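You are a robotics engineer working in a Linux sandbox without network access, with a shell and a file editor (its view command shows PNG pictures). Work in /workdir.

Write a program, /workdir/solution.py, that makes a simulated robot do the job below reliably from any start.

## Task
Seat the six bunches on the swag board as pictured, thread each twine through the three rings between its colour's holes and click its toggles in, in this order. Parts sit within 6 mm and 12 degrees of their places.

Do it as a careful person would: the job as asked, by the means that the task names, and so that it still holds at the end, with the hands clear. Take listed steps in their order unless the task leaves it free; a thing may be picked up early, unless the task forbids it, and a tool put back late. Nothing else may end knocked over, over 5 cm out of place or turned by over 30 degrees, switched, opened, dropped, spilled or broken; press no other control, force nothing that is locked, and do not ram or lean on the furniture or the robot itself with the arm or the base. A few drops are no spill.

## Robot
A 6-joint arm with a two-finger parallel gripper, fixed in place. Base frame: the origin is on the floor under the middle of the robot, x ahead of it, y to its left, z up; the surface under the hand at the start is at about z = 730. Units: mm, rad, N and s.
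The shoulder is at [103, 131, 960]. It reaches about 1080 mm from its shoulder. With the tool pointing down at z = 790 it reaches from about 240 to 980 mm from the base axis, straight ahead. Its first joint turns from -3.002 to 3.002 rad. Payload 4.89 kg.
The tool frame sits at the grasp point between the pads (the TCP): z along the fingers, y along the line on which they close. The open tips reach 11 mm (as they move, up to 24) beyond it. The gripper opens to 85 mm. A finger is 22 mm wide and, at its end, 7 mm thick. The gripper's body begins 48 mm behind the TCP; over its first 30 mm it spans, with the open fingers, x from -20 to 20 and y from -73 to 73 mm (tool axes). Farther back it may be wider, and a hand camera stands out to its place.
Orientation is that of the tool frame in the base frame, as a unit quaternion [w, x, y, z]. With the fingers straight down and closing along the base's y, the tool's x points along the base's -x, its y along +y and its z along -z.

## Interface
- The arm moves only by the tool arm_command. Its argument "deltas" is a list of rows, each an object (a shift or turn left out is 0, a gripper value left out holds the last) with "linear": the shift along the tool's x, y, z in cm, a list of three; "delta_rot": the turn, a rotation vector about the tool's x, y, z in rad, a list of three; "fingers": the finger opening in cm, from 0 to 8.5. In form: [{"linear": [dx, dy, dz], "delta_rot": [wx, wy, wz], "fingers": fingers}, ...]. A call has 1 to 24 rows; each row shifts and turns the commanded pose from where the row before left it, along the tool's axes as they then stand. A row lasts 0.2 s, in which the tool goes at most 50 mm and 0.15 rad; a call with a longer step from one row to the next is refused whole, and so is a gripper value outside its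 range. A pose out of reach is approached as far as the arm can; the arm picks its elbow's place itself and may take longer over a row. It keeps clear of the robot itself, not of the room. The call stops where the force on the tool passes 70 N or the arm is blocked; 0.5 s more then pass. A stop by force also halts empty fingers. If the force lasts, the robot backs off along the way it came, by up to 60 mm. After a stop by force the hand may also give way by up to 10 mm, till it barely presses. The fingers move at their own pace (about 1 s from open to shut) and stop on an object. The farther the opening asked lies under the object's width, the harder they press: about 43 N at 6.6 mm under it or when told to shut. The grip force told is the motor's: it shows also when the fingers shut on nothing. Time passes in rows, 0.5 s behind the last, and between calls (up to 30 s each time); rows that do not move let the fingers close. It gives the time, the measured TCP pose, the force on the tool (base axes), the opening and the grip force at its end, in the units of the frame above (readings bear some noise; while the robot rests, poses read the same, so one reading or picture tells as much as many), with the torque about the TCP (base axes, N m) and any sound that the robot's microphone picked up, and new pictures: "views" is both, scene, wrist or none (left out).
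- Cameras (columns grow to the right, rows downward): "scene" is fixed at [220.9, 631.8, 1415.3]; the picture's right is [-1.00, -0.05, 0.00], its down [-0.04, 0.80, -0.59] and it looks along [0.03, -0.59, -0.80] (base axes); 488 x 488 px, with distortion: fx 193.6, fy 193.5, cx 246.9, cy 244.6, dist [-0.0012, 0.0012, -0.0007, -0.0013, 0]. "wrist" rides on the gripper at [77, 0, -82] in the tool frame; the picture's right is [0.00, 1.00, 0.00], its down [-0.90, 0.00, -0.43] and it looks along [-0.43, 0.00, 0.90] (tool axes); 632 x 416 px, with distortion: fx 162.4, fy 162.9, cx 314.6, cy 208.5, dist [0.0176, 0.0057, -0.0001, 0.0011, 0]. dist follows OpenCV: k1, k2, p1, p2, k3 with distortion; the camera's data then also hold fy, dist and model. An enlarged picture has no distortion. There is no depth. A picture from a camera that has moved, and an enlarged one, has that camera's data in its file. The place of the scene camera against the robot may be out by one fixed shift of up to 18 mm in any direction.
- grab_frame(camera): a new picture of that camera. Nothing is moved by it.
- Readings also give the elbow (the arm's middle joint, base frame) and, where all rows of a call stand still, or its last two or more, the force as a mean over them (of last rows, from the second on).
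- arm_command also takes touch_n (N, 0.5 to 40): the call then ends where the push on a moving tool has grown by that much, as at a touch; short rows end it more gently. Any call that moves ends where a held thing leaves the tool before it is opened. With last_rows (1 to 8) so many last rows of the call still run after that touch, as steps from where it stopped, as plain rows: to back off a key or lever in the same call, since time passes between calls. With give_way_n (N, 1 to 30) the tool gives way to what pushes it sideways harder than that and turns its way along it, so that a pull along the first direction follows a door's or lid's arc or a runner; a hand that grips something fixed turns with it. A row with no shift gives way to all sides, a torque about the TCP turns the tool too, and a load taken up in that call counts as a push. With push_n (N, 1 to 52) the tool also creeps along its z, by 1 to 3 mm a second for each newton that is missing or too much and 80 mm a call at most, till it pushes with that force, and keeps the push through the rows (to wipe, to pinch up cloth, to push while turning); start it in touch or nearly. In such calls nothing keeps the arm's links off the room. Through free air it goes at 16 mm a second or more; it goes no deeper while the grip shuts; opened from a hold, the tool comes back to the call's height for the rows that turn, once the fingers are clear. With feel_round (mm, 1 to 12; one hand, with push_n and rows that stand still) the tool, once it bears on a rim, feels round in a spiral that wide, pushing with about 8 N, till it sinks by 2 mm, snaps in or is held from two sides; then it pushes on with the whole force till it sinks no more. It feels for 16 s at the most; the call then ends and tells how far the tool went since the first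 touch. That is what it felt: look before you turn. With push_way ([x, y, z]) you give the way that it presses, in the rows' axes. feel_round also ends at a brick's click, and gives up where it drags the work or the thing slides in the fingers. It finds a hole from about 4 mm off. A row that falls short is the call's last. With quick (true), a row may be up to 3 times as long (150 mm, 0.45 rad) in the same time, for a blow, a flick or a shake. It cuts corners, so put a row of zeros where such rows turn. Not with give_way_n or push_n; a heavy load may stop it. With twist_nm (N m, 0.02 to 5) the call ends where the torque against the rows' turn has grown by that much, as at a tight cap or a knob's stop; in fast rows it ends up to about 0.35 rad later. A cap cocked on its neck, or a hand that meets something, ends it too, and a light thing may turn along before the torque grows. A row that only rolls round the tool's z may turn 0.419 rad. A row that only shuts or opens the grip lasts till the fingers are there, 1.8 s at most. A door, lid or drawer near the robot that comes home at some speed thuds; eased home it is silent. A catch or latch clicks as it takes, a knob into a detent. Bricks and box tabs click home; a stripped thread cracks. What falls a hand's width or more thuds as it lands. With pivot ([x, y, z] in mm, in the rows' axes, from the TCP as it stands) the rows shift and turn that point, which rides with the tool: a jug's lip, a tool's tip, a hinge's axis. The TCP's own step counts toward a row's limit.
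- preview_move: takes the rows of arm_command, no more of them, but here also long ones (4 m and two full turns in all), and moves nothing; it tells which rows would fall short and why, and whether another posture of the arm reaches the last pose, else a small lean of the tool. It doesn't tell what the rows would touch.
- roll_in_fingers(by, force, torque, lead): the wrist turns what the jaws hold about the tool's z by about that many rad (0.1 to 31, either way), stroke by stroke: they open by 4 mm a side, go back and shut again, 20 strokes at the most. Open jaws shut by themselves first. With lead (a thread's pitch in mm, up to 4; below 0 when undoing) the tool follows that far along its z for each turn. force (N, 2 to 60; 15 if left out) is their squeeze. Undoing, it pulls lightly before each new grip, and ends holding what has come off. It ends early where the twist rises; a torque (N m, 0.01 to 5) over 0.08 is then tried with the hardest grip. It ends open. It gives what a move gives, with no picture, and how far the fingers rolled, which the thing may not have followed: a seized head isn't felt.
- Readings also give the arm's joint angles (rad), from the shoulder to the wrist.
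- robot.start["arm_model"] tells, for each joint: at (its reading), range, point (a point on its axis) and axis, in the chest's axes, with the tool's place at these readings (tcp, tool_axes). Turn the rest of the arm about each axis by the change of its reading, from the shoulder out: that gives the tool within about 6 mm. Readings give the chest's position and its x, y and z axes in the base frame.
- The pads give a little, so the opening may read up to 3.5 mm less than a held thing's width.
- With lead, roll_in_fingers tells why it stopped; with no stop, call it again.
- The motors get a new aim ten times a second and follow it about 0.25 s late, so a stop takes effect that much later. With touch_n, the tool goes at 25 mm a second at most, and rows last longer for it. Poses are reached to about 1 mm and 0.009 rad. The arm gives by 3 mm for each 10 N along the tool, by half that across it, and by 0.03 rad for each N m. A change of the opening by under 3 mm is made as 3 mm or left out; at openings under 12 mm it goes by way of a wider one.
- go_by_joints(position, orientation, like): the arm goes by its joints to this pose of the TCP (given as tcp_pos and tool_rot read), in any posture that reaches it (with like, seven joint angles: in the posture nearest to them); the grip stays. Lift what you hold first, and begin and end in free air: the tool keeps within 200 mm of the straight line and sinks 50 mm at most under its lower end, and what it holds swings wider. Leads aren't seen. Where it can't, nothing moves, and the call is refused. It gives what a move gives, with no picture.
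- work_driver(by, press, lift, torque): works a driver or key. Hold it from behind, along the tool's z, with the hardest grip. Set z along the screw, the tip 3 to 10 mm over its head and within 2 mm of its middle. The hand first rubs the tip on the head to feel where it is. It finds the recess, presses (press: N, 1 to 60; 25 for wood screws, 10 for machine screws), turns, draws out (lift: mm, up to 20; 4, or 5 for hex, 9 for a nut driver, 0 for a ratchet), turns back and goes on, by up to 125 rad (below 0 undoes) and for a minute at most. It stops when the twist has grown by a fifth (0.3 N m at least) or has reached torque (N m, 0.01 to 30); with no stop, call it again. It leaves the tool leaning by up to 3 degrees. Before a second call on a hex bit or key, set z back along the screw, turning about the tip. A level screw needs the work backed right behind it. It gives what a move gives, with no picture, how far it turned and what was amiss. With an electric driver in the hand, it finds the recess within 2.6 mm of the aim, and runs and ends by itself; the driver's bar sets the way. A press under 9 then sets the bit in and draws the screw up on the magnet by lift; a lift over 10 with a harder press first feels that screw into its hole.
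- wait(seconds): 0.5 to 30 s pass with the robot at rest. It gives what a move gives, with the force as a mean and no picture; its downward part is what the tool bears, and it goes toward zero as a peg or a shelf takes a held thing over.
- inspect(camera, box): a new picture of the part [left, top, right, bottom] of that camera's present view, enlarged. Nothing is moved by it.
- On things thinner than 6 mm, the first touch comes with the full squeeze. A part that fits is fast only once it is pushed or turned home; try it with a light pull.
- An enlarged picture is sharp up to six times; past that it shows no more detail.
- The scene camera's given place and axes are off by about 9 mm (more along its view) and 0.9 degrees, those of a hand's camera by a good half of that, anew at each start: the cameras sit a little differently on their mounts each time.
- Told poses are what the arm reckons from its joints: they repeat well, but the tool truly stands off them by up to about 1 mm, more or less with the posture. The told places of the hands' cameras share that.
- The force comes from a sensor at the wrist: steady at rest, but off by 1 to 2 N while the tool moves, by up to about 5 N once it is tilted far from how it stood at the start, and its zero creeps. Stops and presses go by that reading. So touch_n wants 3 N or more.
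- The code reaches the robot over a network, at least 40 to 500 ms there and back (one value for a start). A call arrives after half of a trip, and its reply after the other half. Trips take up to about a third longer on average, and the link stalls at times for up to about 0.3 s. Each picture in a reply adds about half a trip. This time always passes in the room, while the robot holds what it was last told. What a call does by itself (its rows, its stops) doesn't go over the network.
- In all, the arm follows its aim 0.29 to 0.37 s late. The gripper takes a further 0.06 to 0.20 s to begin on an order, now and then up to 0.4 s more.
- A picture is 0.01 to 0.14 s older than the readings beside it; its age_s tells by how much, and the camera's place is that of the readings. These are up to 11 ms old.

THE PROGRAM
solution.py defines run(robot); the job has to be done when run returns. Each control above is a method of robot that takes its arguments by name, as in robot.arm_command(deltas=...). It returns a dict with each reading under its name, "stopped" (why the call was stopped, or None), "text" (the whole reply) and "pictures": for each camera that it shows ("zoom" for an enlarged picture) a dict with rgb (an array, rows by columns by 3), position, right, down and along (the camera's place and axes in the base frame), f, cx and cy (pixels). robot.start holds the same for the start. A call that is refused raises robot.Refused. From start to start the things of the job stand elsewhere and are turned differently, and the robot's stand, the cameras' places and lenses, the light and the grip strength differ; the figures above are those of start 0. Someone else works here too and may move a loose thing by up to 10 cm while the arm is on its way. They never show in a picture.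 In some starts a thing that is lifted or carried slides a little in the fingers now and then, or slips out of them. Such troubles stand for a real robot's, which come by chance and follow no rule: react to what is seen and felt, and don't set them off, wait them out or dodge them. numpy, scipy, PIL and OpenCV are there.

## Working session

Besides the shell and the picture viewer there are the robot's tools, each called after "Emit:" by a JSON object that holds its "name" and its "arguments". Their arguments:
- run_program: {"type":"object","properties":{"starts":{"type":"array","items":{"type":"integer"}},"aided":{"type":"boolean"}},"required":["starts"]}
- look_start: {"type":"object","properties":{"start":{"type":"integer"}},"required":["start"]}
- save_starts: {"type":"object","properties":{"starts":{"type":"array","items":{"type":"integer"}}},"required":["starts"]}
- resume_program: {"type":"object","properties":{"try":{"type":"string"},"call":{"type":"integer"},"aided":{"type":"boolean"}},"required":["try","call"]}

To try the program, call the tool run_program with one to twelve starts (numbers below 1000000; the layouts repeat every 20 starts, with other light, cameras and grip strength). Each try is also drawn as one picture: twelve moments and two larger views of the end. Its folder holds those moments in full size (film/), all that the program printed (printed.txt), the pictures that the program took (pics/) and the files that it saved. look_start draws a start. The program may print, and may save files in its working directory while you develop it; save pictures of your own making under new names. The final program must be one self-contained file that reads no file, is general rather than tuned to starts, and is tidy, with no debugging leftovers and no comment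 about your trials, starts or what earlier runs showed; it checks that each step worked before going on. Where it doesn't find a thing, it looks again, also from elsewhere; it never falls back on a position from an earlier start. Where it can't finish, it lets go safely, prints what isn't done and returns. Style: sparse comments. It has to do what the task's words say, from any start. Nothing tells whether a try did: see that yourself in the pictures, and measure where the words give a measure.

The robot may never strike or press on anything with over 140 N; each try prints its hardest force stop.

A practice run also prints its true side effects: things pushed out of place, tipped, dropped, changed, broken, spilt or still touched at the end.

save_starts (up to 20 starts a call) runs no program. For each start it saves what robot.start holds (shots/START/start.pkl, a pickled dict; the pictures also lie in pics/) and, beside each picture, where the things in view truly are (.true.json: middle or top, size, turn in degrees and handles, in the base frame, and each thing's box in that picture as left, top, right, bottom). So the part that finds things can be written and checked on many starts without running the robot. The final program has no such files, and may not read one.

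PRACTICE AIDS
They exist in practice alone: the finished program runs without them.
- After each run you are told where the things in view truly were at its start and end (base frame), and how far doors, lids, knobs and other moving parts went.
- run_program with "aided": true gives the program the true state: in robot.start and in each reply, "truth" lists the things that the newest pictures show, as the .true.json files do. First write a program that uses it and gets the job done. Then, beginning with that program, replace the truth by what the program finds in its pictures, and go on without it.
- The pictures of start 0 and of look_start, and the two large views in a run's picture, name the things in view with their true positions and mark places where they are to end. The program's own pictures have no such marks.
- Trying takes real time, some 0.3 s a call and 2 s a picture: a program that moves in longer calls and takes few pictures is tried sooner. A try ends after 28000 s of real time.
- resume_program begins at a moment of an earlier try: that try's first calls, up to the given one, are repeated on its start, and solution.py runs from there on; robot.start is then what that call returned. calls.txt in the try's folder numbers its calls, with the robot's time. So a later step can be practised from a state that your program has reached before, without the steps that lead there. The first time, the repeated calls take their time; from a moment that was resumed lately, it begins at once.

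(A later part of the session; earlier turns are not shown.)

```bash
cd /workdir && ls runs | tail -8 && wc -l src/*.py && for r in 016_start3 016_start0; do echo == $r; dev/lg $r | tail -40; done
```

```text
012_start3
013_start3
014_start3
015_start3
016_start0
016_start1
016_start18
016_start3
  180 src/a_core.py
  110 src/b_board.py
  150 src/c_bunch.py
  146 src/d_toggle.py
  178 src/e_arm.py
  114 src/f_room.py
   48 src/g_locate.py
  483 src/h_job.py
 1409 total
== 016_start3
<< #328 measure_toggle = [139.9 151.9 22.1] r-1 p-0.4 y173.4 s0.96 | blue toggle err [-0.2 -1.4 0.4] 83 90
>> #328 feed 2 [139.9 151.9 22.1] r-1 p-0.4 y173.4 s0.96 [ 94.4 127.7 17.7] r0 p-0.9 y90.3 s0.78
<< #333 take = Hold([13. -0. -2.7],0)
<< #338 feed = True
<< #342 measure_toggle = [101.4 128.6 10.9] r-7 p27.3 y-168.7 s0.89 | blue toggle err [-0.1 -1. 0.2] 53 117
>> #342 draw 2 [101.4 128.6 10.9] r-7 p27.3 y-168.7 s0.89 [ 94.4 127.7 17.7] r0 p-0.9 y90.3 s0.78
<< #346 take = Hold([-25.5 -0. 5.9],-24)
>> #348 lay 2 Hold([-25.5 -0. 5.9],-24) [ 50.4 156.5 16. ] 2.17
#349 move [ 35.8 177.9 29.3] [124. -20. 0.] err [ -0.4 -20.6 3.2] F [ 0.9 -0.1 0. ] o 6.0 STOP None 503.1
<< #355 measure_toggle = [ 64. 150.2 23.3] r-4 p0.9 y170.2 s0.93 | blue toggle err [-0. -0.8 1.6] 80 90
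>> #355 plug 0
<< #360 measure_toggle = [-386.7 -134.1 6.2] r1 p0.5 y-90.2 s0.97 | red toggle err [-0.2 0.4 0.6] 0 90
<< #365 take = Hold([-4.7 0. -0.6],52)
>> #366 insert 0 Hold([-4.7 0. -0.6],52)
#370 move [-344.8 161.3 11.9] [ 90. -38. 0.] err [ 0.2 0.2 19.4] F [-0.6 0. 0.4] o 14.7 STOP row 11: the force on the tool changed by as much as was ask 539.4
 SOUND ['heard: snap']
#371 move [-344.6 161.4 9.3] [ 90. -38. 0.] err [ 0. 0. 13.7] F [ 0.1 -0.4 1.2] o 14.7 STOP row 12: the force on the tool changed by as much as was ask 542.3
<< #371 insert = True
CRASH Traceback (most recent call last):
 File "solution.py", line 1499, in run
 job.work(); log('DONE')
 ~~~~~~~~^^
 File "solution.py", line 1405, in work
 self.plug(tail)
 ~~~~~~~~~^^^^^^
 File "solution.py", line 1473, in g
 r=f(s,*a,**k)
 File "solution.py", line 1375, in plug
 lift = self.lift_in_hole(hole)
 File "solution.py", line 1473, in g
 r=f(s,*a,**k)
 File "solution.py", line 1306, in lift_in_hole
 upright = match.quality(place) > 0.6 and apart(place, home.middle) < 4
 ~~~~~^^^^^^^^^^^^^^^^^^^^
 File "solution.py", line 942, in apart
 return float(np.linalg.norm((a - b)[:2]))
 ~~^~~
ValueError: operands could not be broadcast together with shapes (6,) (3,) 
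FRAME [494.87, -25.53, 741.3] 90.01849337834771 [2.9661, 0.0979, -3.1292, 0.0052, 0.0059, 0.0101] cpu 28.729937293
END [('willow', ([-275.4, 76. , 17.7]), 0, 0), ('bud', ([-184.4, 73.9, 17.7]), 1, 0), ('berry', ([-95.4, 74.9, 17.7]), -1, 0), ('fern', ([95.6, 75.8, 17.7]), 0, 0), ('heather', ([184.6, 74.8
== 016_start0
<< #129 take = Hold([-0.2 0. 2.3],0)
#133 move [274.9 128.3 18.1] [90. 0. 0.] err [ 0.1 -0.1 2.1] F [-0.4 0.2 -0.4] o 4.8 STOP row 6: touch 220.8
<< #139 measure_bunch = [275.1 127.9 17.9] r0 p-0.8 y89.9 s0.81 | eucalyptus err [-0.2 1.5 1.1] 0 0
>> #139 survey
>> #143 thread red
<< #147 measure_toggle = [-343.4 -134.3 7.1] r3 p-0.8 y-90.4 s0.98 | red toggle err [-0.9 0.8 1.5] 0 90
>> #147 feed 1 [-343.4 -134.3 7.1] r3 p-0.8 y-90.4 s0.98 [-275. 127.9 17.9] r0 p-0.9 y89.7 s0.80
<< #152 take = Hold([11.5 0. -2.7],-0)
<< #157 feed = True
<< #161 measure_toggle = [-283.3 126.1 10.9] r-23 p19.6 y6.2 s0.95 | red toggle err [-1.3 0.2 0.8] 91 111
>> #161 draw 1 [-283.3 126.1 10.9] r-23 p19.6 y6.2 s0.95 [-275. 127.9 17.9] r0 p-0.9 y89.7 s0.80
<< #165 take = Hold([-26.8 0. 7.2],-24)
>> #167 lay 1 Hold([-26.8 0. 7.2],-24) [-231. 156.5 16. ] 0.00
<< #175 measure_toggle = [-231.1 159.2 22.3] r-0 p0.9 y1.2 s0.98 | red toggle err [-1.8 1.1 0.9] 91 90
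>> #175 feed 1 [-231.1 159.2 22.3] r-0 p0.9 y1.2 s0.98 [-185.1 128.3 18.1] r0 p-0.8 y89.8 s0.80
<< #180 take = Hold([12.9 0. -2.8],-0)
<< #185 feed = True
<< #189 measure_toggle = [-192.1 128.2 10.4] r-3 p26.9 y-7.4 s0.87 | red toggle err [-1.6 0.6 0.9] 43 117
>> #189 draw 1 [-192.1 128.2 10.4] r-3 p26.9 y-7.4 s0.87 [-185.1 128.3 18.1] r0 p-0.8 y89.8 s0.80
<< #193 take = Hold([-25.8 0. 5.8],-24)
>> #195 lay 1 Hold([-25.8 0. 5.8],-24) [-141.1 156.5 16. ] 0.00
<< #203 measure_toggle = [-140.1 157.3 22.8] r0 p-0.4 y-0.0 s0.98 | red toggle err [-1.3 0.4 1.2] 90 90
>> #203 feed 1 [-140.1 157.3 22.8] r0 p-0.4 y-0.0 s0.98 [-95.1 127.9 18. ] r0 p-0.6 y90.5 s0.81
<< #208 take = Hold([12.3 -0. -3.5],0)
<< #213 feed = True
<< #217 measure_toggle = [-102.1 128.8 10.9] r4 p27.2 y-0.5 s0.88 | red toggle err [-1.4 0.8 0.4] 55 117
>> #217 draw 1 [-102.1 128.8 10.9] r4 p27.2 y-0.5 s0.88 [-95.1 127.9 18. ] r0 p-0.6 y90.5 s0.81
<< #221 take = Hold([-25.4 0. 5.9],-24)
>> #223 lay 1 Hold([-25.4 0. 5.9],-24) [-51.1 156.5 16. ] 0.97
<< #231 measure_toggle = [-51.7 157.1 22.4] r-1 p-1.4 y52.3 s0.99 | red toggle err [-1. -0.6 0.8] 142 90
>> #231 thread blue
<< #236 measure_toggle = [ 343.5 -134.3 8.1] r22 p-0.1 y-89.6 s0.96 | blue toggle err [-0.5 0.8 2.5] 0 90
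>> #236 feed 2 [ 343.5 -134.3 8.1] r22 p-0.1 y-89.6 s0.96 [275.1 127.9 17.9] r0 p-0.8 y89.9 s0.81
<< #241 take = Hold([12.3 0. -2.5],0)
<< #246 feed = True
<< #250 measure_toggle = [271. 126.9 11.7] r6 p-21.4 y176.7 s0.97 | blue toggle err [0.2 0.2 0.5] -97 69
>> #250 draw 2 [271. 126.9 11.7] r6 p-21.4 y176.7 s0.97 [275.1 127.9 17.9] r0 p-0.8 y89.9 s0.81
FAILED a blue toggle is caught in a ring
FRAME [507.86, -261.2, 741.46] 44.941157411221226 [-1.0803, 0.0526, 1.9675, -0.0073, 0.0086, 0.0066] cpu 20.584594016
END [('willow', ([-274.2, 74.7, 17.5]), -1, 0), ('bud', ([-185.1, 74.8, 17.5]), -1, 0), ('berry', ([-93.9, 74.2, 17.5]), 0, 0), ('fern', ([95.6, 74.4, 17.5]), 0, 0), ('heather', ([184.7, 74.
```

```bash
cd /workdir && cat src/h_job.py
```

```text
# ---------------------------------------------------------------- the job

CRUISE = 66.0
SEAT_HEIGHT = 17.8
STEEP = np.radians(52)
TOGGLE_SECTIONS = vec((REAR, 4.0), (SHOULDER, TOGGLE_FLAT), (FACE, TOGGLE_FLAT), (PIN_END, PIN_RADIUS))
# For each twine: the hole of the toggle that leads, that of the other, and its bunches in the order of threading.
TWINES = {"red": (1, 0, ("teal", "white", "red")), "blue": (2, 3, ("black", "purple", "green"))}


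def level(yaw):
    return vec(np.cos(yaw), np.sin(yaw), 0)


def apart(a, b):
    return float(np.linalg.norm((a - b)[:2]))


def seat_of(name):
    return Part((SLOTS[list(LEAVES).index(name)], SEAT_V, SEAT_HEIGHT, 0, 0, TO_RAIL))


def is_seated(name, bunch):
    off = bunch.place - seat_of(name).place
    off[3:] = np.degrees(wrap(off[3:]))
    return bool((np.abs(off - vec(0, 0.8, 0, 0, 0, 0)) < (2.5, 3.0, 2.2, 12, 4.5, 5)).all())


def side_of(hole):
    return np.sign(HOLES[hole][1])


def standing_in(hole, lift=0.0):
    return Part((*(hole_place(hole) + (FACE + lift) * UP), 0, -np.pi / 2, 0))


def lying_flat(toggle):
    """The toggle set square on the board or on the rail, or None if it does not lie so."""
    for floor in (0.0, RAIL_TOP):
        if abs(toggle.middle[2] - floor - TOGGLE_FLAT - 0.5) < 3.0 and abs(toggle.pitch) < 0.14:
            return Part((*toggle.middle[:2], floor + TOGGLE_FLAT, 0, 0, toggle.yaw), toggle.score)
    return None


def crossing(toggle, ring):
    """Where along its length a toggle passes through a ring, or None."""
    normal = ring.axes[:, 1]
    if abs(toggle.axis @ normal) < 0.4:
        return None
    along = (ring.middle - toggle.middle) @ normal / (toggle.axis @ normal)
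    inside = np.linalg.norm(toggle.at((along, 0, 0)) - ring.middle) < RING_RADIUS - 2
    return along if inside and REAR - 3 < along < PIN_END + 3 else None


class Job:
    def __init__(self, robot):
        self.arm = Arm(robot)
        self.overview = []
        self.bunches, self.toggles = {}, {}
        self.seated, self.threaded, self.clicked = set(), set(), set()

    # ------------------------------------------------------------ moving and looking

    def obstacles(self, but=None):
        return np.vstack([np.zeros((0, 4))]
                         + [balls_of(part, BUNCH_BALLS) for name, part in self.bunches.items() if name != but]
                         + [balls_of(part, TOGGLE_BALLS) for hole, part in self.toggles.items() if hole != but])

    def way_to(self, goal):
        start = self.arm.aim
        return [start.at_height(max(start.tip[2], CRUISE - 4)), goal.at_height(max(goal.tip[2], CRUISE - 4)), goal]

    def go(self, goal, fingers=None):
        way = self.way_to(self.arm.in_range(goal))
        way = [pose for pose, last in zip(way, [self.arm.aim] + way) if pose is way[1] or abs(pose.tip[2] - last.tip[2]) > 1]
        return self.arm.move(*way, fingers=fingers)

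    def look_at(self, target, yaw, aside, margin, distance=160.0):
        pose = Pose.viewing(target + aside * level(yaw + np.pi / 2), distance, yaw, 0.12)
        self.go(pose.at_height(max(pose.tip[2], CRUISE)), fingers=26)
        return self.arm.look(target, margin)

    def survey(self, shift=0.0):
        self.overview = []
        for side in (-1, 1):
            self.go(Pose((side * (210 + shift), -100 + shift, 200), TO_RAIL), fingers=26)
            self.overview.append(self.arm.look(box_corners((-side * 30, side * 480), (-250, 180), (0,))))

    def take(self, part, grip, opening, widths, still_there):
        """Close the fingers on a part; how it is then held, or None."""
        arm = self.arm
        grip = arm.in_range(grip)
        closing = grip.axes[:, 1]
        back = unit(UP - closing[2] * closing)
        above = grip.shifted(back * max(30, 48 - grip.tip[2]) / back[2])
        if not self.go(above, fingers=opening) or not still_there(arm.look(part.middle, 40)):
            return None
        arm.move(grip, step=5, touch_n=4)
        if np.linalg.norm(arm.pose.tip - grip.tip) < 2.2:
            if widths[0] < arm.set_fingers(0) < widths[1]:
                return Hold(arm.pose, part)
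            arm.set_fingers(opening)
        arm.move(above, step=12)
        return None

    def carry(self, *goals, **options):
        """Move with a part in the fingers; False if it was lost or the move was stopped."""
        width = self.arm.opening
        return self.arm.move(*map(self.arm.in_range, goals), **options) and abs(self.arm.opening - width) < 2.5

    def release(self, opening):
        arm = self.arm
        arm.set_fingers(opening)
        back = -arm.aim.axes[:, 2]
        arm.move(arm.aim.shifted(back * np.clip((50 - arm.aim.tip[2]) / back[2], 30, 55)), step=12)

    # ------------------------------------------------------------ the bunches

    def measure_bunch(self, guess):
        target = guess.at((-18, 0, 0))
        yaw = guess.yaw + np.pi * (abs(self.arm.twist(Pose(guess.middle, guess.yaw))) > 2.2)
        bunch = fit_bunch([self.look_at(target, yaw, aside, 48) for aside in (-70, 70)], guess, 6.0)
        return bunch if bunch.score > 0.5 else None

    def leaf_spots(self, name):
        spots = [(share * (1 if (np.abs(spot[:2]) < BOARD_HALF).all() else 0.45), spot)
                 for share, spot in find_leaves(self.overview, name)
                 if all(apart(spot, seat_of(other).at(LEAF_OFFSET)) > 40 for other in self.seated - {name})]
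        return [spot for _, spot in sorted(spots, key=lambda pair: -pair[0])]

    def bunch_at(self, name, spot):
        """The bunch of that colour whose leaves lie near a spot, or None."""
        view = self.look_at(spot, TO_RAIL, 35, 125, 200.0)
        shares = {other: find_leaves([view], other, spot - 70, spot + 70)[:1] for other in LEAVES}
        if not shares[name]:
            return None
        share, leaves = shares[name][0]
        if any(found and found[0][0] > share and apart(found[0][1], leaves) < 25 for found in shares.values()):
            return None
        guess = bunch_round_leaves(view, leaves)[0]
        return self.measure_bunch(guess) if guess.score > 0.3 else None

    def find_bunch(self, name):
        if name in self.bunches:
            bunch = self.bunch_at(name, self.bunches[name].at(LEAF_OFFSET))
            if bunch:
                return bunch
            self.survey()
        for attempt in range(3):
            for spot in self.leaf_spots(name)[:attempt + 1]:
                bunch = self.bunch_at(name, spot)
                if bunch:
                    return bunch
            self.survey(-40.0 * attempt)
        raise Failed(f"the {name} bunch was not found")

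    def place_bunch(self, name, bunch):
        arm, seat = self.arm, seat_of(name)
        roll = np.clip(bunch.roll, -0.6, 0.6) * (abs(bunch.roll) > 0.15)
        axes = spin(roll, 0 * roll, bunch.yaw) @ np.diag([1.0, -1.0, -1.0])
        grip = Pose.of(bunch.middle - 2 * axes[:, 2], axes)
        if grip.from_tool(CAMERA_IN_TOOL)[1] < -BOARD_HALF[1] - 40:
            grip = Pose.of(grip.tip, axes @ rot_z(np.pi))
        hold = self.take(bunch, grip, 26, (3.0, 7.0),
                         lambda view: edge_match([view], bunch.middle, 2.0)(bunch.place[None])[0] > 0.2)
        if hold is None:
            return
        down = hold.pose(seat.middle, seat.yaw)
        lift = 46 if apart(bunch.middle, seat.middle) > 15 or abs(wrap(bunch.yaw - seat.yaw)) > 0.3 else 20
        if self.carry(arm.aim.at_height(down.tip[2] + lift), step=15) and self.carry(down.shifted(lift * UP), step=30):
            self.carry(down.shifted(18 * UP), step=15)
        if arm.opening > 3:
            self.carry(arm.aim.at_height(down.tip[2] - 2), step=4, touch_n=5)
        self.bunches[name] = hold.part(arm.pose)
        self.release(20)

    def seat(self, name):
        for _ in range(7):
            bunch = self.measure_bunch(self.bunches[name]) if name in self.bunches else None
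            self.bunches[name] = bunch = bunch or self.find_bunch(name)
            if is_seated(name, bunch):
                self.seated.add(name)
                return
            self.seated.discard(name)
            self.place_bunch(name, bunch)
        raise Failed(f"the {name} bunch would not go into its seat")

    def seat_all(self):
        self.survey()
        while len(self.seated) < len(LEAVES):
            waiting = [name for name in LEAVES if name not in self.seated]
            spots = {name: spot for name in waiting for spot in self.leaf_spots(name)[:1]}
            self.seat(max(waiting, key=lambda name: min(
                [130] + [apart(spot, seat_of(name).at(LEAF_OFFSET)) for other, spot in spots.items() if other != name])))

    # ------------------------------------------------------------ the toggles

    def toggle_spots_in(self, views, hole, z=TOGGLE_FLAT):
        colour, rings = HOLES[hole][0], list(self.bunches.values())
        others = [part.middle for other, part in self.toggles.items() if other != hole and HOLES[other][0] == colour]
        return [spot for view in views for spot in toggle_spots(view, colour, rings, z)
                if (np.abs(spot[:2]) < vec(*BOARD_HALF) + 70).all() and all(apart(spot, other) > 20 for other in others)
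                and all(apart(spot, bunch.at(LEAF_OFFSET)) > 45 for bunch in rings)]

    def measure_toggle(self, hole, near, yaw):
        for _ in range(3):
            first = self.look_at(near, yaw, -48, 42)
            spot = min(self.toggle_spots_in([first], hole, near[2]), key=lambda spot: apart(spot, near), default=None)
            if spot is None:
                return None
            if apart(spot, near) < 20:
                views = [first, self.look_at(spot, yaw, 48, 42)]
                toggle = toggle_at_spot(views, HOLES[hole][0], list(self.bunches.values()), spot)
                if toggle.score > 0.72:
                    return toggle
                spot, yaw = (toggle.middle if toggle.score > 0.4 else spot), yaw + 0.6
            near = spot
        return None

    def toggle_candidates(self, hole):
        near = self.toggles[hole].middle
        yield near
        yield from sorted(self.toggle_spots_in([self.look_at(near, TO_RAIL, 30, 140, 220.0)], hole),
                          key=lambda spot: apart(spot, near))[:2]
        for shift in (0.0, 60.0):
            self.survey(shift)
            yield from sorted(self.toggle_spots_in(self.overview, hole), key=lambda spot: apart(spot, near))[:3]

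    def find_toggle(self, hole):
        yaw = self.toggles[hole].yaw
        for spot in self.toggle_candidates(hole):
            toggle = self.measure_toggle(hole, spot, yaw)
            if toggle:
                self.toggles[hole] = toggle
                return toggle
        raise Failed(f"a {HOLES[hole][0]} toggle was not found")

    def find_twine(self, colour):
        """Tell its two toggles apart: the one nearer to the rings will lead."""
        lead, tail, _ = TWINES[colour]
        for attempt in range(4):
            spots = self.toggle_spots_in(self.overview, lead)
            spots = [spot for i, spot in enumerate(spots) if all(apart(spot, other) > 20 for other in spots[:i])]
            if len(spots) >= 2:
                for hole, spot in zip((lead, tail), sorted(spots[:2], key=lambda spot: abs(spot[0]))):
                    self.toggles[hole] = Part((*spot, 0, 0, -TO_RAIL))
                return
            self.survey(30.0 * attempt)
        raise Failed(f"the {colour} twine was not found")

    def take_toggle(self, hole, toggle, grip, by_pin=False, opening=21.0):
        def still_there(view):
            return ToggleMatch([view], HOLES[hole][0], list(self.bunches.values()), toggle.middle).quality(toggle.place) > 0.3
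        return self.take(toggle, grip, opening, (4.5, 7.5) if by_pin else (11.5, 16.5), still_there)

    def let_toggle_go(self, hole, hold):
        self.toggles[hole] = hold.part(self.arm.pose)
        self.release(max(self.arm.opening + 4.5, 12))

    def lay(self, hole, hold, spot, yaw):
        """Lay a held toggle down on the level surface at a spot, with the least drop."""
        pitches = np.radians(np.arange(-32, 33, 4))
        lifts = 0.4 - (np.sin(pitches)[:, None] * TOGGLE_SECTIONS[:, 0] - np.cos(pitches)[:, None] * TOGGLE_SECTIONS[:, 1]).min(1)
        poses = [hold.pose(spot + lift * UP, yaw, pitch) for lift, pitch in zip(lifts, pitches)]
        extra = np.maximum(1.2 - clearances(poses, self.arm.opening + 5, self.obstacles(hole)), 0)
        best = np.argmin(lifts + extra)
        down = poses[best].shifted(extra[best] * UP)
        if self.carry(down.at_height(max(down.tip[2] + 9, self.arm.aim.tip[2])), down.shifted(9 * UP), step=12):
            self.carry(down, step=4, touch_n=4)
        self.let_toggle_go(hole, hold)

    def fetch(self, hole, toggle, spot, yaw):
        """Take a toggle in whatever way there is room for, and lay it where it can be taken properly."""
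        toggle = lying_flat(toggle) or toggle
        balls = self.obstacles(hole)
        grips = [(*grip, by_pin) for by_pin in (False, True) for grip in toggle_grips(toggle, by_pin, balls)[:6]]
        for _, gap, grip, opening, by_pin in sorted(grips, key=lambda grip: -grip[0]):
            if gap > -1.0 and self.arm.can(*self.way_to(self.arm.in_range(grip))):
                hold = self.take_toggle(hole, toggle, grip, by_pin, opening)
                if hold and self.carry(self.arm.aim.at_height(50), step=10):
                    self.lay(hole, hold, spot, yaw)
                elif hold:
                    self.let_toggle_go(hole, hold)
                return
        raise Failed(f"a {HOLES[hole][0]} toggle lies where the fingers cannot take it")

    def feed(self, hole, toggle, ring):
        """Take a toggle by its rear and leave it in a ring, pin first; False if it does not lie right for that."""
        arm, side, toggle = self.arm, side_of(hole), lying_flat(toggle)
        if toggle is None:
            return False
        grip = Pose(toggle.at((-1.5 - FINGER_HALF_WIDTH, 0, -3)), toggle.yaw)
        if clearances([grip], 21, self.obstacles(hole))[0] < 0.5 or not arm.can(*self.way_to(arm.in_range(grip))):
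            return False
        hold = self.take_toggle(hole, toggle, grip)
        if hold is None:
            return True
        ahead = heading((-side, 0))
        middle = vec(ring.middle[0], ring.middle[1] - 0.3, RAIL_TOP + 4.3)
        before = middle + vec(36 * side, 0, 0)
        way = [arm.aim.at_height(27)]
        if apart(toggle.middle, before) > 70:
            lane = side * (SLOTS[-1] + 75)
            height = 30 if min(abs(toggle.middle[0]), abs(before[0]) + 25) > SLOTS[-1] + 55 else 52
            way = [arm.aim.at_height(height - 3)]
            if abs(ring.middle[0]) > SLOTS[-2] + 20:
                way += [hold.pose(vec(lane, 0, height), ahead + wrap(toggle.yaw - ahead) / 2),
                        hold.pose(vec(lane - 10 * side, middle[1] - 4, height), ahead)]
        way += [hold.pose(before, ahead).at_height(way[0].tip[2]), hold.pose(before, ahead)]
        end = hold.pose(middle, ahead)
        end.tip[0] = ring.middle[0] + side * (FINGER_HALF_WIDTH + RING_TUBE + 1.3)
        if self.carry(way[0], step=10) and self.carry(*way[1:], step=18):
            self.carry(end.at(end.tip), step=4, touch_n=4)
            if arm.opening > 11 and abs(arm.pose.tip[0] - end.tip[0]) > 3.5:
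                self.carry(way[-1], way[-2], step=8)
                self.lay(hole, hold, *self.landing(hole, ring.middle[0] + side * 46))
                return True
        self.let_toggle_go(hole, hold)
        return True

    @staticmethod
    def landing(hole, u):
        """Where a toggle is laid between rings, and its heading there; past the last ring it turns to the robot."""
        side = side_of(hole)
        if abs(u) > SLOTS[-1]:
            return vec(side * (SLOTS[-1] + 80), 60, 0), TO_RAIL + side * 0.9
        return vec(u, HOLE_V - 1.5, RAIL_TOP), TO_RAIL + side * (0.6 if abs(u) < SLOTS[3] else np.pi / 2)

    def draw(self, hole, toggle, ring):
        """Take a toggle that rests in a ring, draw it out on the side where it was taken and lay it on the rail."""
        arm, side, balls = self.arm, side_of(hole), self.obstacles(hole)
        grips = [(*grip, True) for grip in toggle_grips(toggle, True, balls)[:1]]
        if not grips or grips[0][1] < 0.5:
            grips += [(*grip, False) for grip in toggle_grips(toggle, False, balls)[:1]]
        _, gap, grip, opening, by_pin = max(grips, key=lambda grip: grip[0])
        if gap < -1.0:
            raise Failed(f"a {HOLES[hole][0]} toggle is caught in a ring")
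        hold = self.take_toggle(hole, toggle, grip, by_pin, opening)
        if hold is None:
            return
        out = np.sign(grip.tip[0] - ring.middle[0])
        along = crossing(toggle, ring)
        length = along - REAR if out * toggle.axis[0] > 0 else PIN_END - along
        slope = unit(vec(out, 0, max(toggle.axis[2] * np.sign(out * toggle.axis[0]), 0)))
        start, clear = arm.aim, (length + 3) * slope + 3 * UP
        if self.carry(start.shifted(4 * slope + 2 * UP), start.shifted(clear), start.shifted(clear + vec(16 * out, 0, 0)), step=5):
            self.carry(arm.aim.at_height(max(arm.aim.tip[2], 30)), step=10)
            self.lay(hole, hold, *self.landing(hole, ring.middle[0] + out * 44))
        else:
            self.let_toggle_go(hole, hold)

    def thread(self, colour):
        lead, _, names = TWINES[colour]
        side = side_of(lead)
        self.find_twine(colour)
        toggle = self.find_toggle(lead)
        for name in names:
            ring = self.bunches[name]
            for _ in range(12):
                if crossing(toggle, ring) is not None:
                    self.draw(lead, toggle, ring)
                elif side * (toggle.middle[0] - ring.middle[0]) < 0 and toggle.middle[1] > RAILS[1][2]:
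                    break
                elif not self.feed(lead, toggle, ring):
                    self.fetch(lead, toggle, *self.landing(lead, ring.middle[0] + side * 46))
                toggle = self.find_toggle(lead)
            else:
                raise Failed(f"the {colour} twine would not go through the ring of the {name} bunch")
        self.threaded.add(colour)

    # ------------------------------------------------------------ the holes

    def lift_in_hole(self, hole):
        """How far a toggle that stands in its hole is from home, or None if none stands there."""
        home = standing_in(hole)
        views = [self.look_at(home.middle, TO_RAIL, aside, 34, 140.0) for aside in (-115, 115)]
        match = ToggleMatch(views, HOLES[hole][0], list(self.bunches.values()), home.middle)
        starts = [standing_in(hole, lift).place + vec(0, 0, 0, roll, 0, 0) for lift in (0, 2, 4, 7) for roll in (0, 0.35, 0.7)]
        place, _ = search(match, vec(*starts), vec(0.8, 0.8, 1.5, 0.15, 0, 0), 8, 80)
        upright = match.quality(place) > 0.6 and apart(place, home.middle) < 4
        return place[2] - home.middle[2] if upright else None

    def steep_grip(self, hole, toggle):
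        """A grip from behind, so that a quarter turn of the wrist stands the toggle on its pin; or None."""
        toggle = lying_flat(toggle)
        if toggle is None:
            return None
        grip = self.arm.in_range(Pose((0, 0, 0), toggle.yaw, STEEP))
        grip = self.arm.in_range(grip.at(toggle.at((-3, 0, -5)) + FINGER_HALF_WIDTH * grip.axes[:, 0]))
        if clearances([grip], 21, self.obstacles(hole))[0] > 0.8 and self.arm.can(*self.way_to(grip)):
            return grip
        return None

    def way_to_hole(self, hole, hold):
        """Poses that bring a held toggle upright over its hole, with the hand leaning where there is room."""
        arm, side = self.arm, side_of(hole)
        over = standing_in(hole, PIN_END - FACE + 4).middle
        outer = abs(over[0]) > SLOTS[-1]
        toggle = hold.part(arm.pose)
        way = [hold.pose(vec(*toggle.middle[:2], 64), toggle.yaw, -hold.lean)]
        for turned in np.radians((0, 25, -25, 50, -50, 75, -75, 100, -100, 130, -130, 160, -160)):
            yaw = TO_RAIL + side * (-turned if outer else np.radians(115) + turned)
            near = vec(side * (SLOTS[-1] + 78), 100, 64) if outer else vec(*over[:2], 64)
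            ends = [hold.pose(near, yaw, -hold.lean), hold.pose(over + 18 * UP, yaw, -np.pi / 2), hold.pose(over, yaw, -np.pi / 2)]
            down = ends[-1].shifted(-14 * UP)
            if (abs(arm.twist(down)) < TWIST_LIMIT and clearances([down], 22, self.obstacles(hole))[0] > 2
                    and arm.can(*way, *ends, down, down.shifted(-45 * down.axes[:, 2]))):
                return way + ends
        raise Failed(f"the arm cannot stand a toggle over a {HOLES[hole][0]} hole")

    def insert(self, hole, hold):
        """Put a held toggle's pin into its hole and push; False if the pin is still out and the toggle in hand."""
        arm = self.arm
        way = self.way_to_hole(hole, hold)
        if not self.carry(*way, step=22):
            return arm.opening < 11
        bottom = arm.aim.shifted(-30 * UP)

        def depth():
            return RAIL_TOP - hold.part(arm.pose).at((PIN_END, 0, 0))[2]

        self.carry(bottom, step=1.5, touch_n=8)
        if depth() < 4 and arm.opening > 11:
            arm.feel_round(-UP)
        if depth() < 4 and arm.opening > 11:
            self.carry(way[-2], way[-3], step=12)
            return False
        self.carry(arm.aim.shifted(-22 * UP), step=1.5, touch_n=22)
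        return True

    def press_home(self, hole):
        """Press on the shoulders of a toggle that stands in its hole, with the twine between the fingers."""
        arm, top = self.arm, standing_in(hole, 4).at((REAR, 0, 0))
        views = [self.look_at(top, TO_RAIL, aside, 34, 130.0) for aside in (-100, 100)]
        yaws = np.radians(np.arange(0, 360, 15))
        points = top + vec(*[[radius * level(yaw) + rise * UP for radius in (7, 10, 13) for rise in (-2, 2, 6, 10)] for yaw in yaws])
        seen = np.min([view.sample(toggle_evidence(view, HOLES[hole][0], []), view.project(points)) for view in views], 0)
        yaw = yaws[seen.sum(1).argmax()]
        above = min((Pose(top + 22 * UP, yaw + flip) for flip in (0, np.pi)), key=lambda pose: abs(arm.twist(pose)))
        self.go(above, fingers=9.5)
        arm.move(above.shifted(-38 * UP), step=2, touch_n=24)
        arm.move(above, step=8, fingers=16)

    def plug(self, hole):
        outer = abs(HOLES[hole][1]) > SLOTS[-1]
        landing = self.landing(hole, side_of(hole) * (SLOTS[-1] + 46 if outer else SLOTS[3] - 44))
        for _ in range(8):
            if apart(self.toggles[hole].middle, hole_place(hole)) < 8:
                lift = self.lift_in_hole(hole)
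                if lift is not None:
                    self.toggles[hole] = standing_in(hole, lift)
                    if lift < 2.0:
                        self.clicked.add(hole)
                        return
                    self.press_home(hole)
                    continue
            toggle = self.find_toggle(hole)
            grip = self.steep_grip(hole, toggle)
            if grip is None:
                self.fetch(hole, toggle, *landing)
                continue
            hold = self.take_toggle(hole, lying_flat(toggle), grip)
            if hold is None:
                continue
            if not self.carry(self.arm.aim.shifted(22 * UP), step=10) or self.insert(hole, hold):
                self.toggles[hole] = hold.part(self.arm.pose)
                self.release(22)
            else:
                self.lay(hole, hold, *landing)
        raise Failed(f"a {HOLES[hole][0]} toggle would not click in")

    def work(self):
        locate_board(self.arm)
        self.seat_all()
        self.survey()
        for colour in TWINES:
            self.thread(colour)
        for lead, tail, _ in TWINES.values():
            self.plug(tail)
            self.plug(lead)
        self.go(Pose((0, 0, 180), TO_RAIL))
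```

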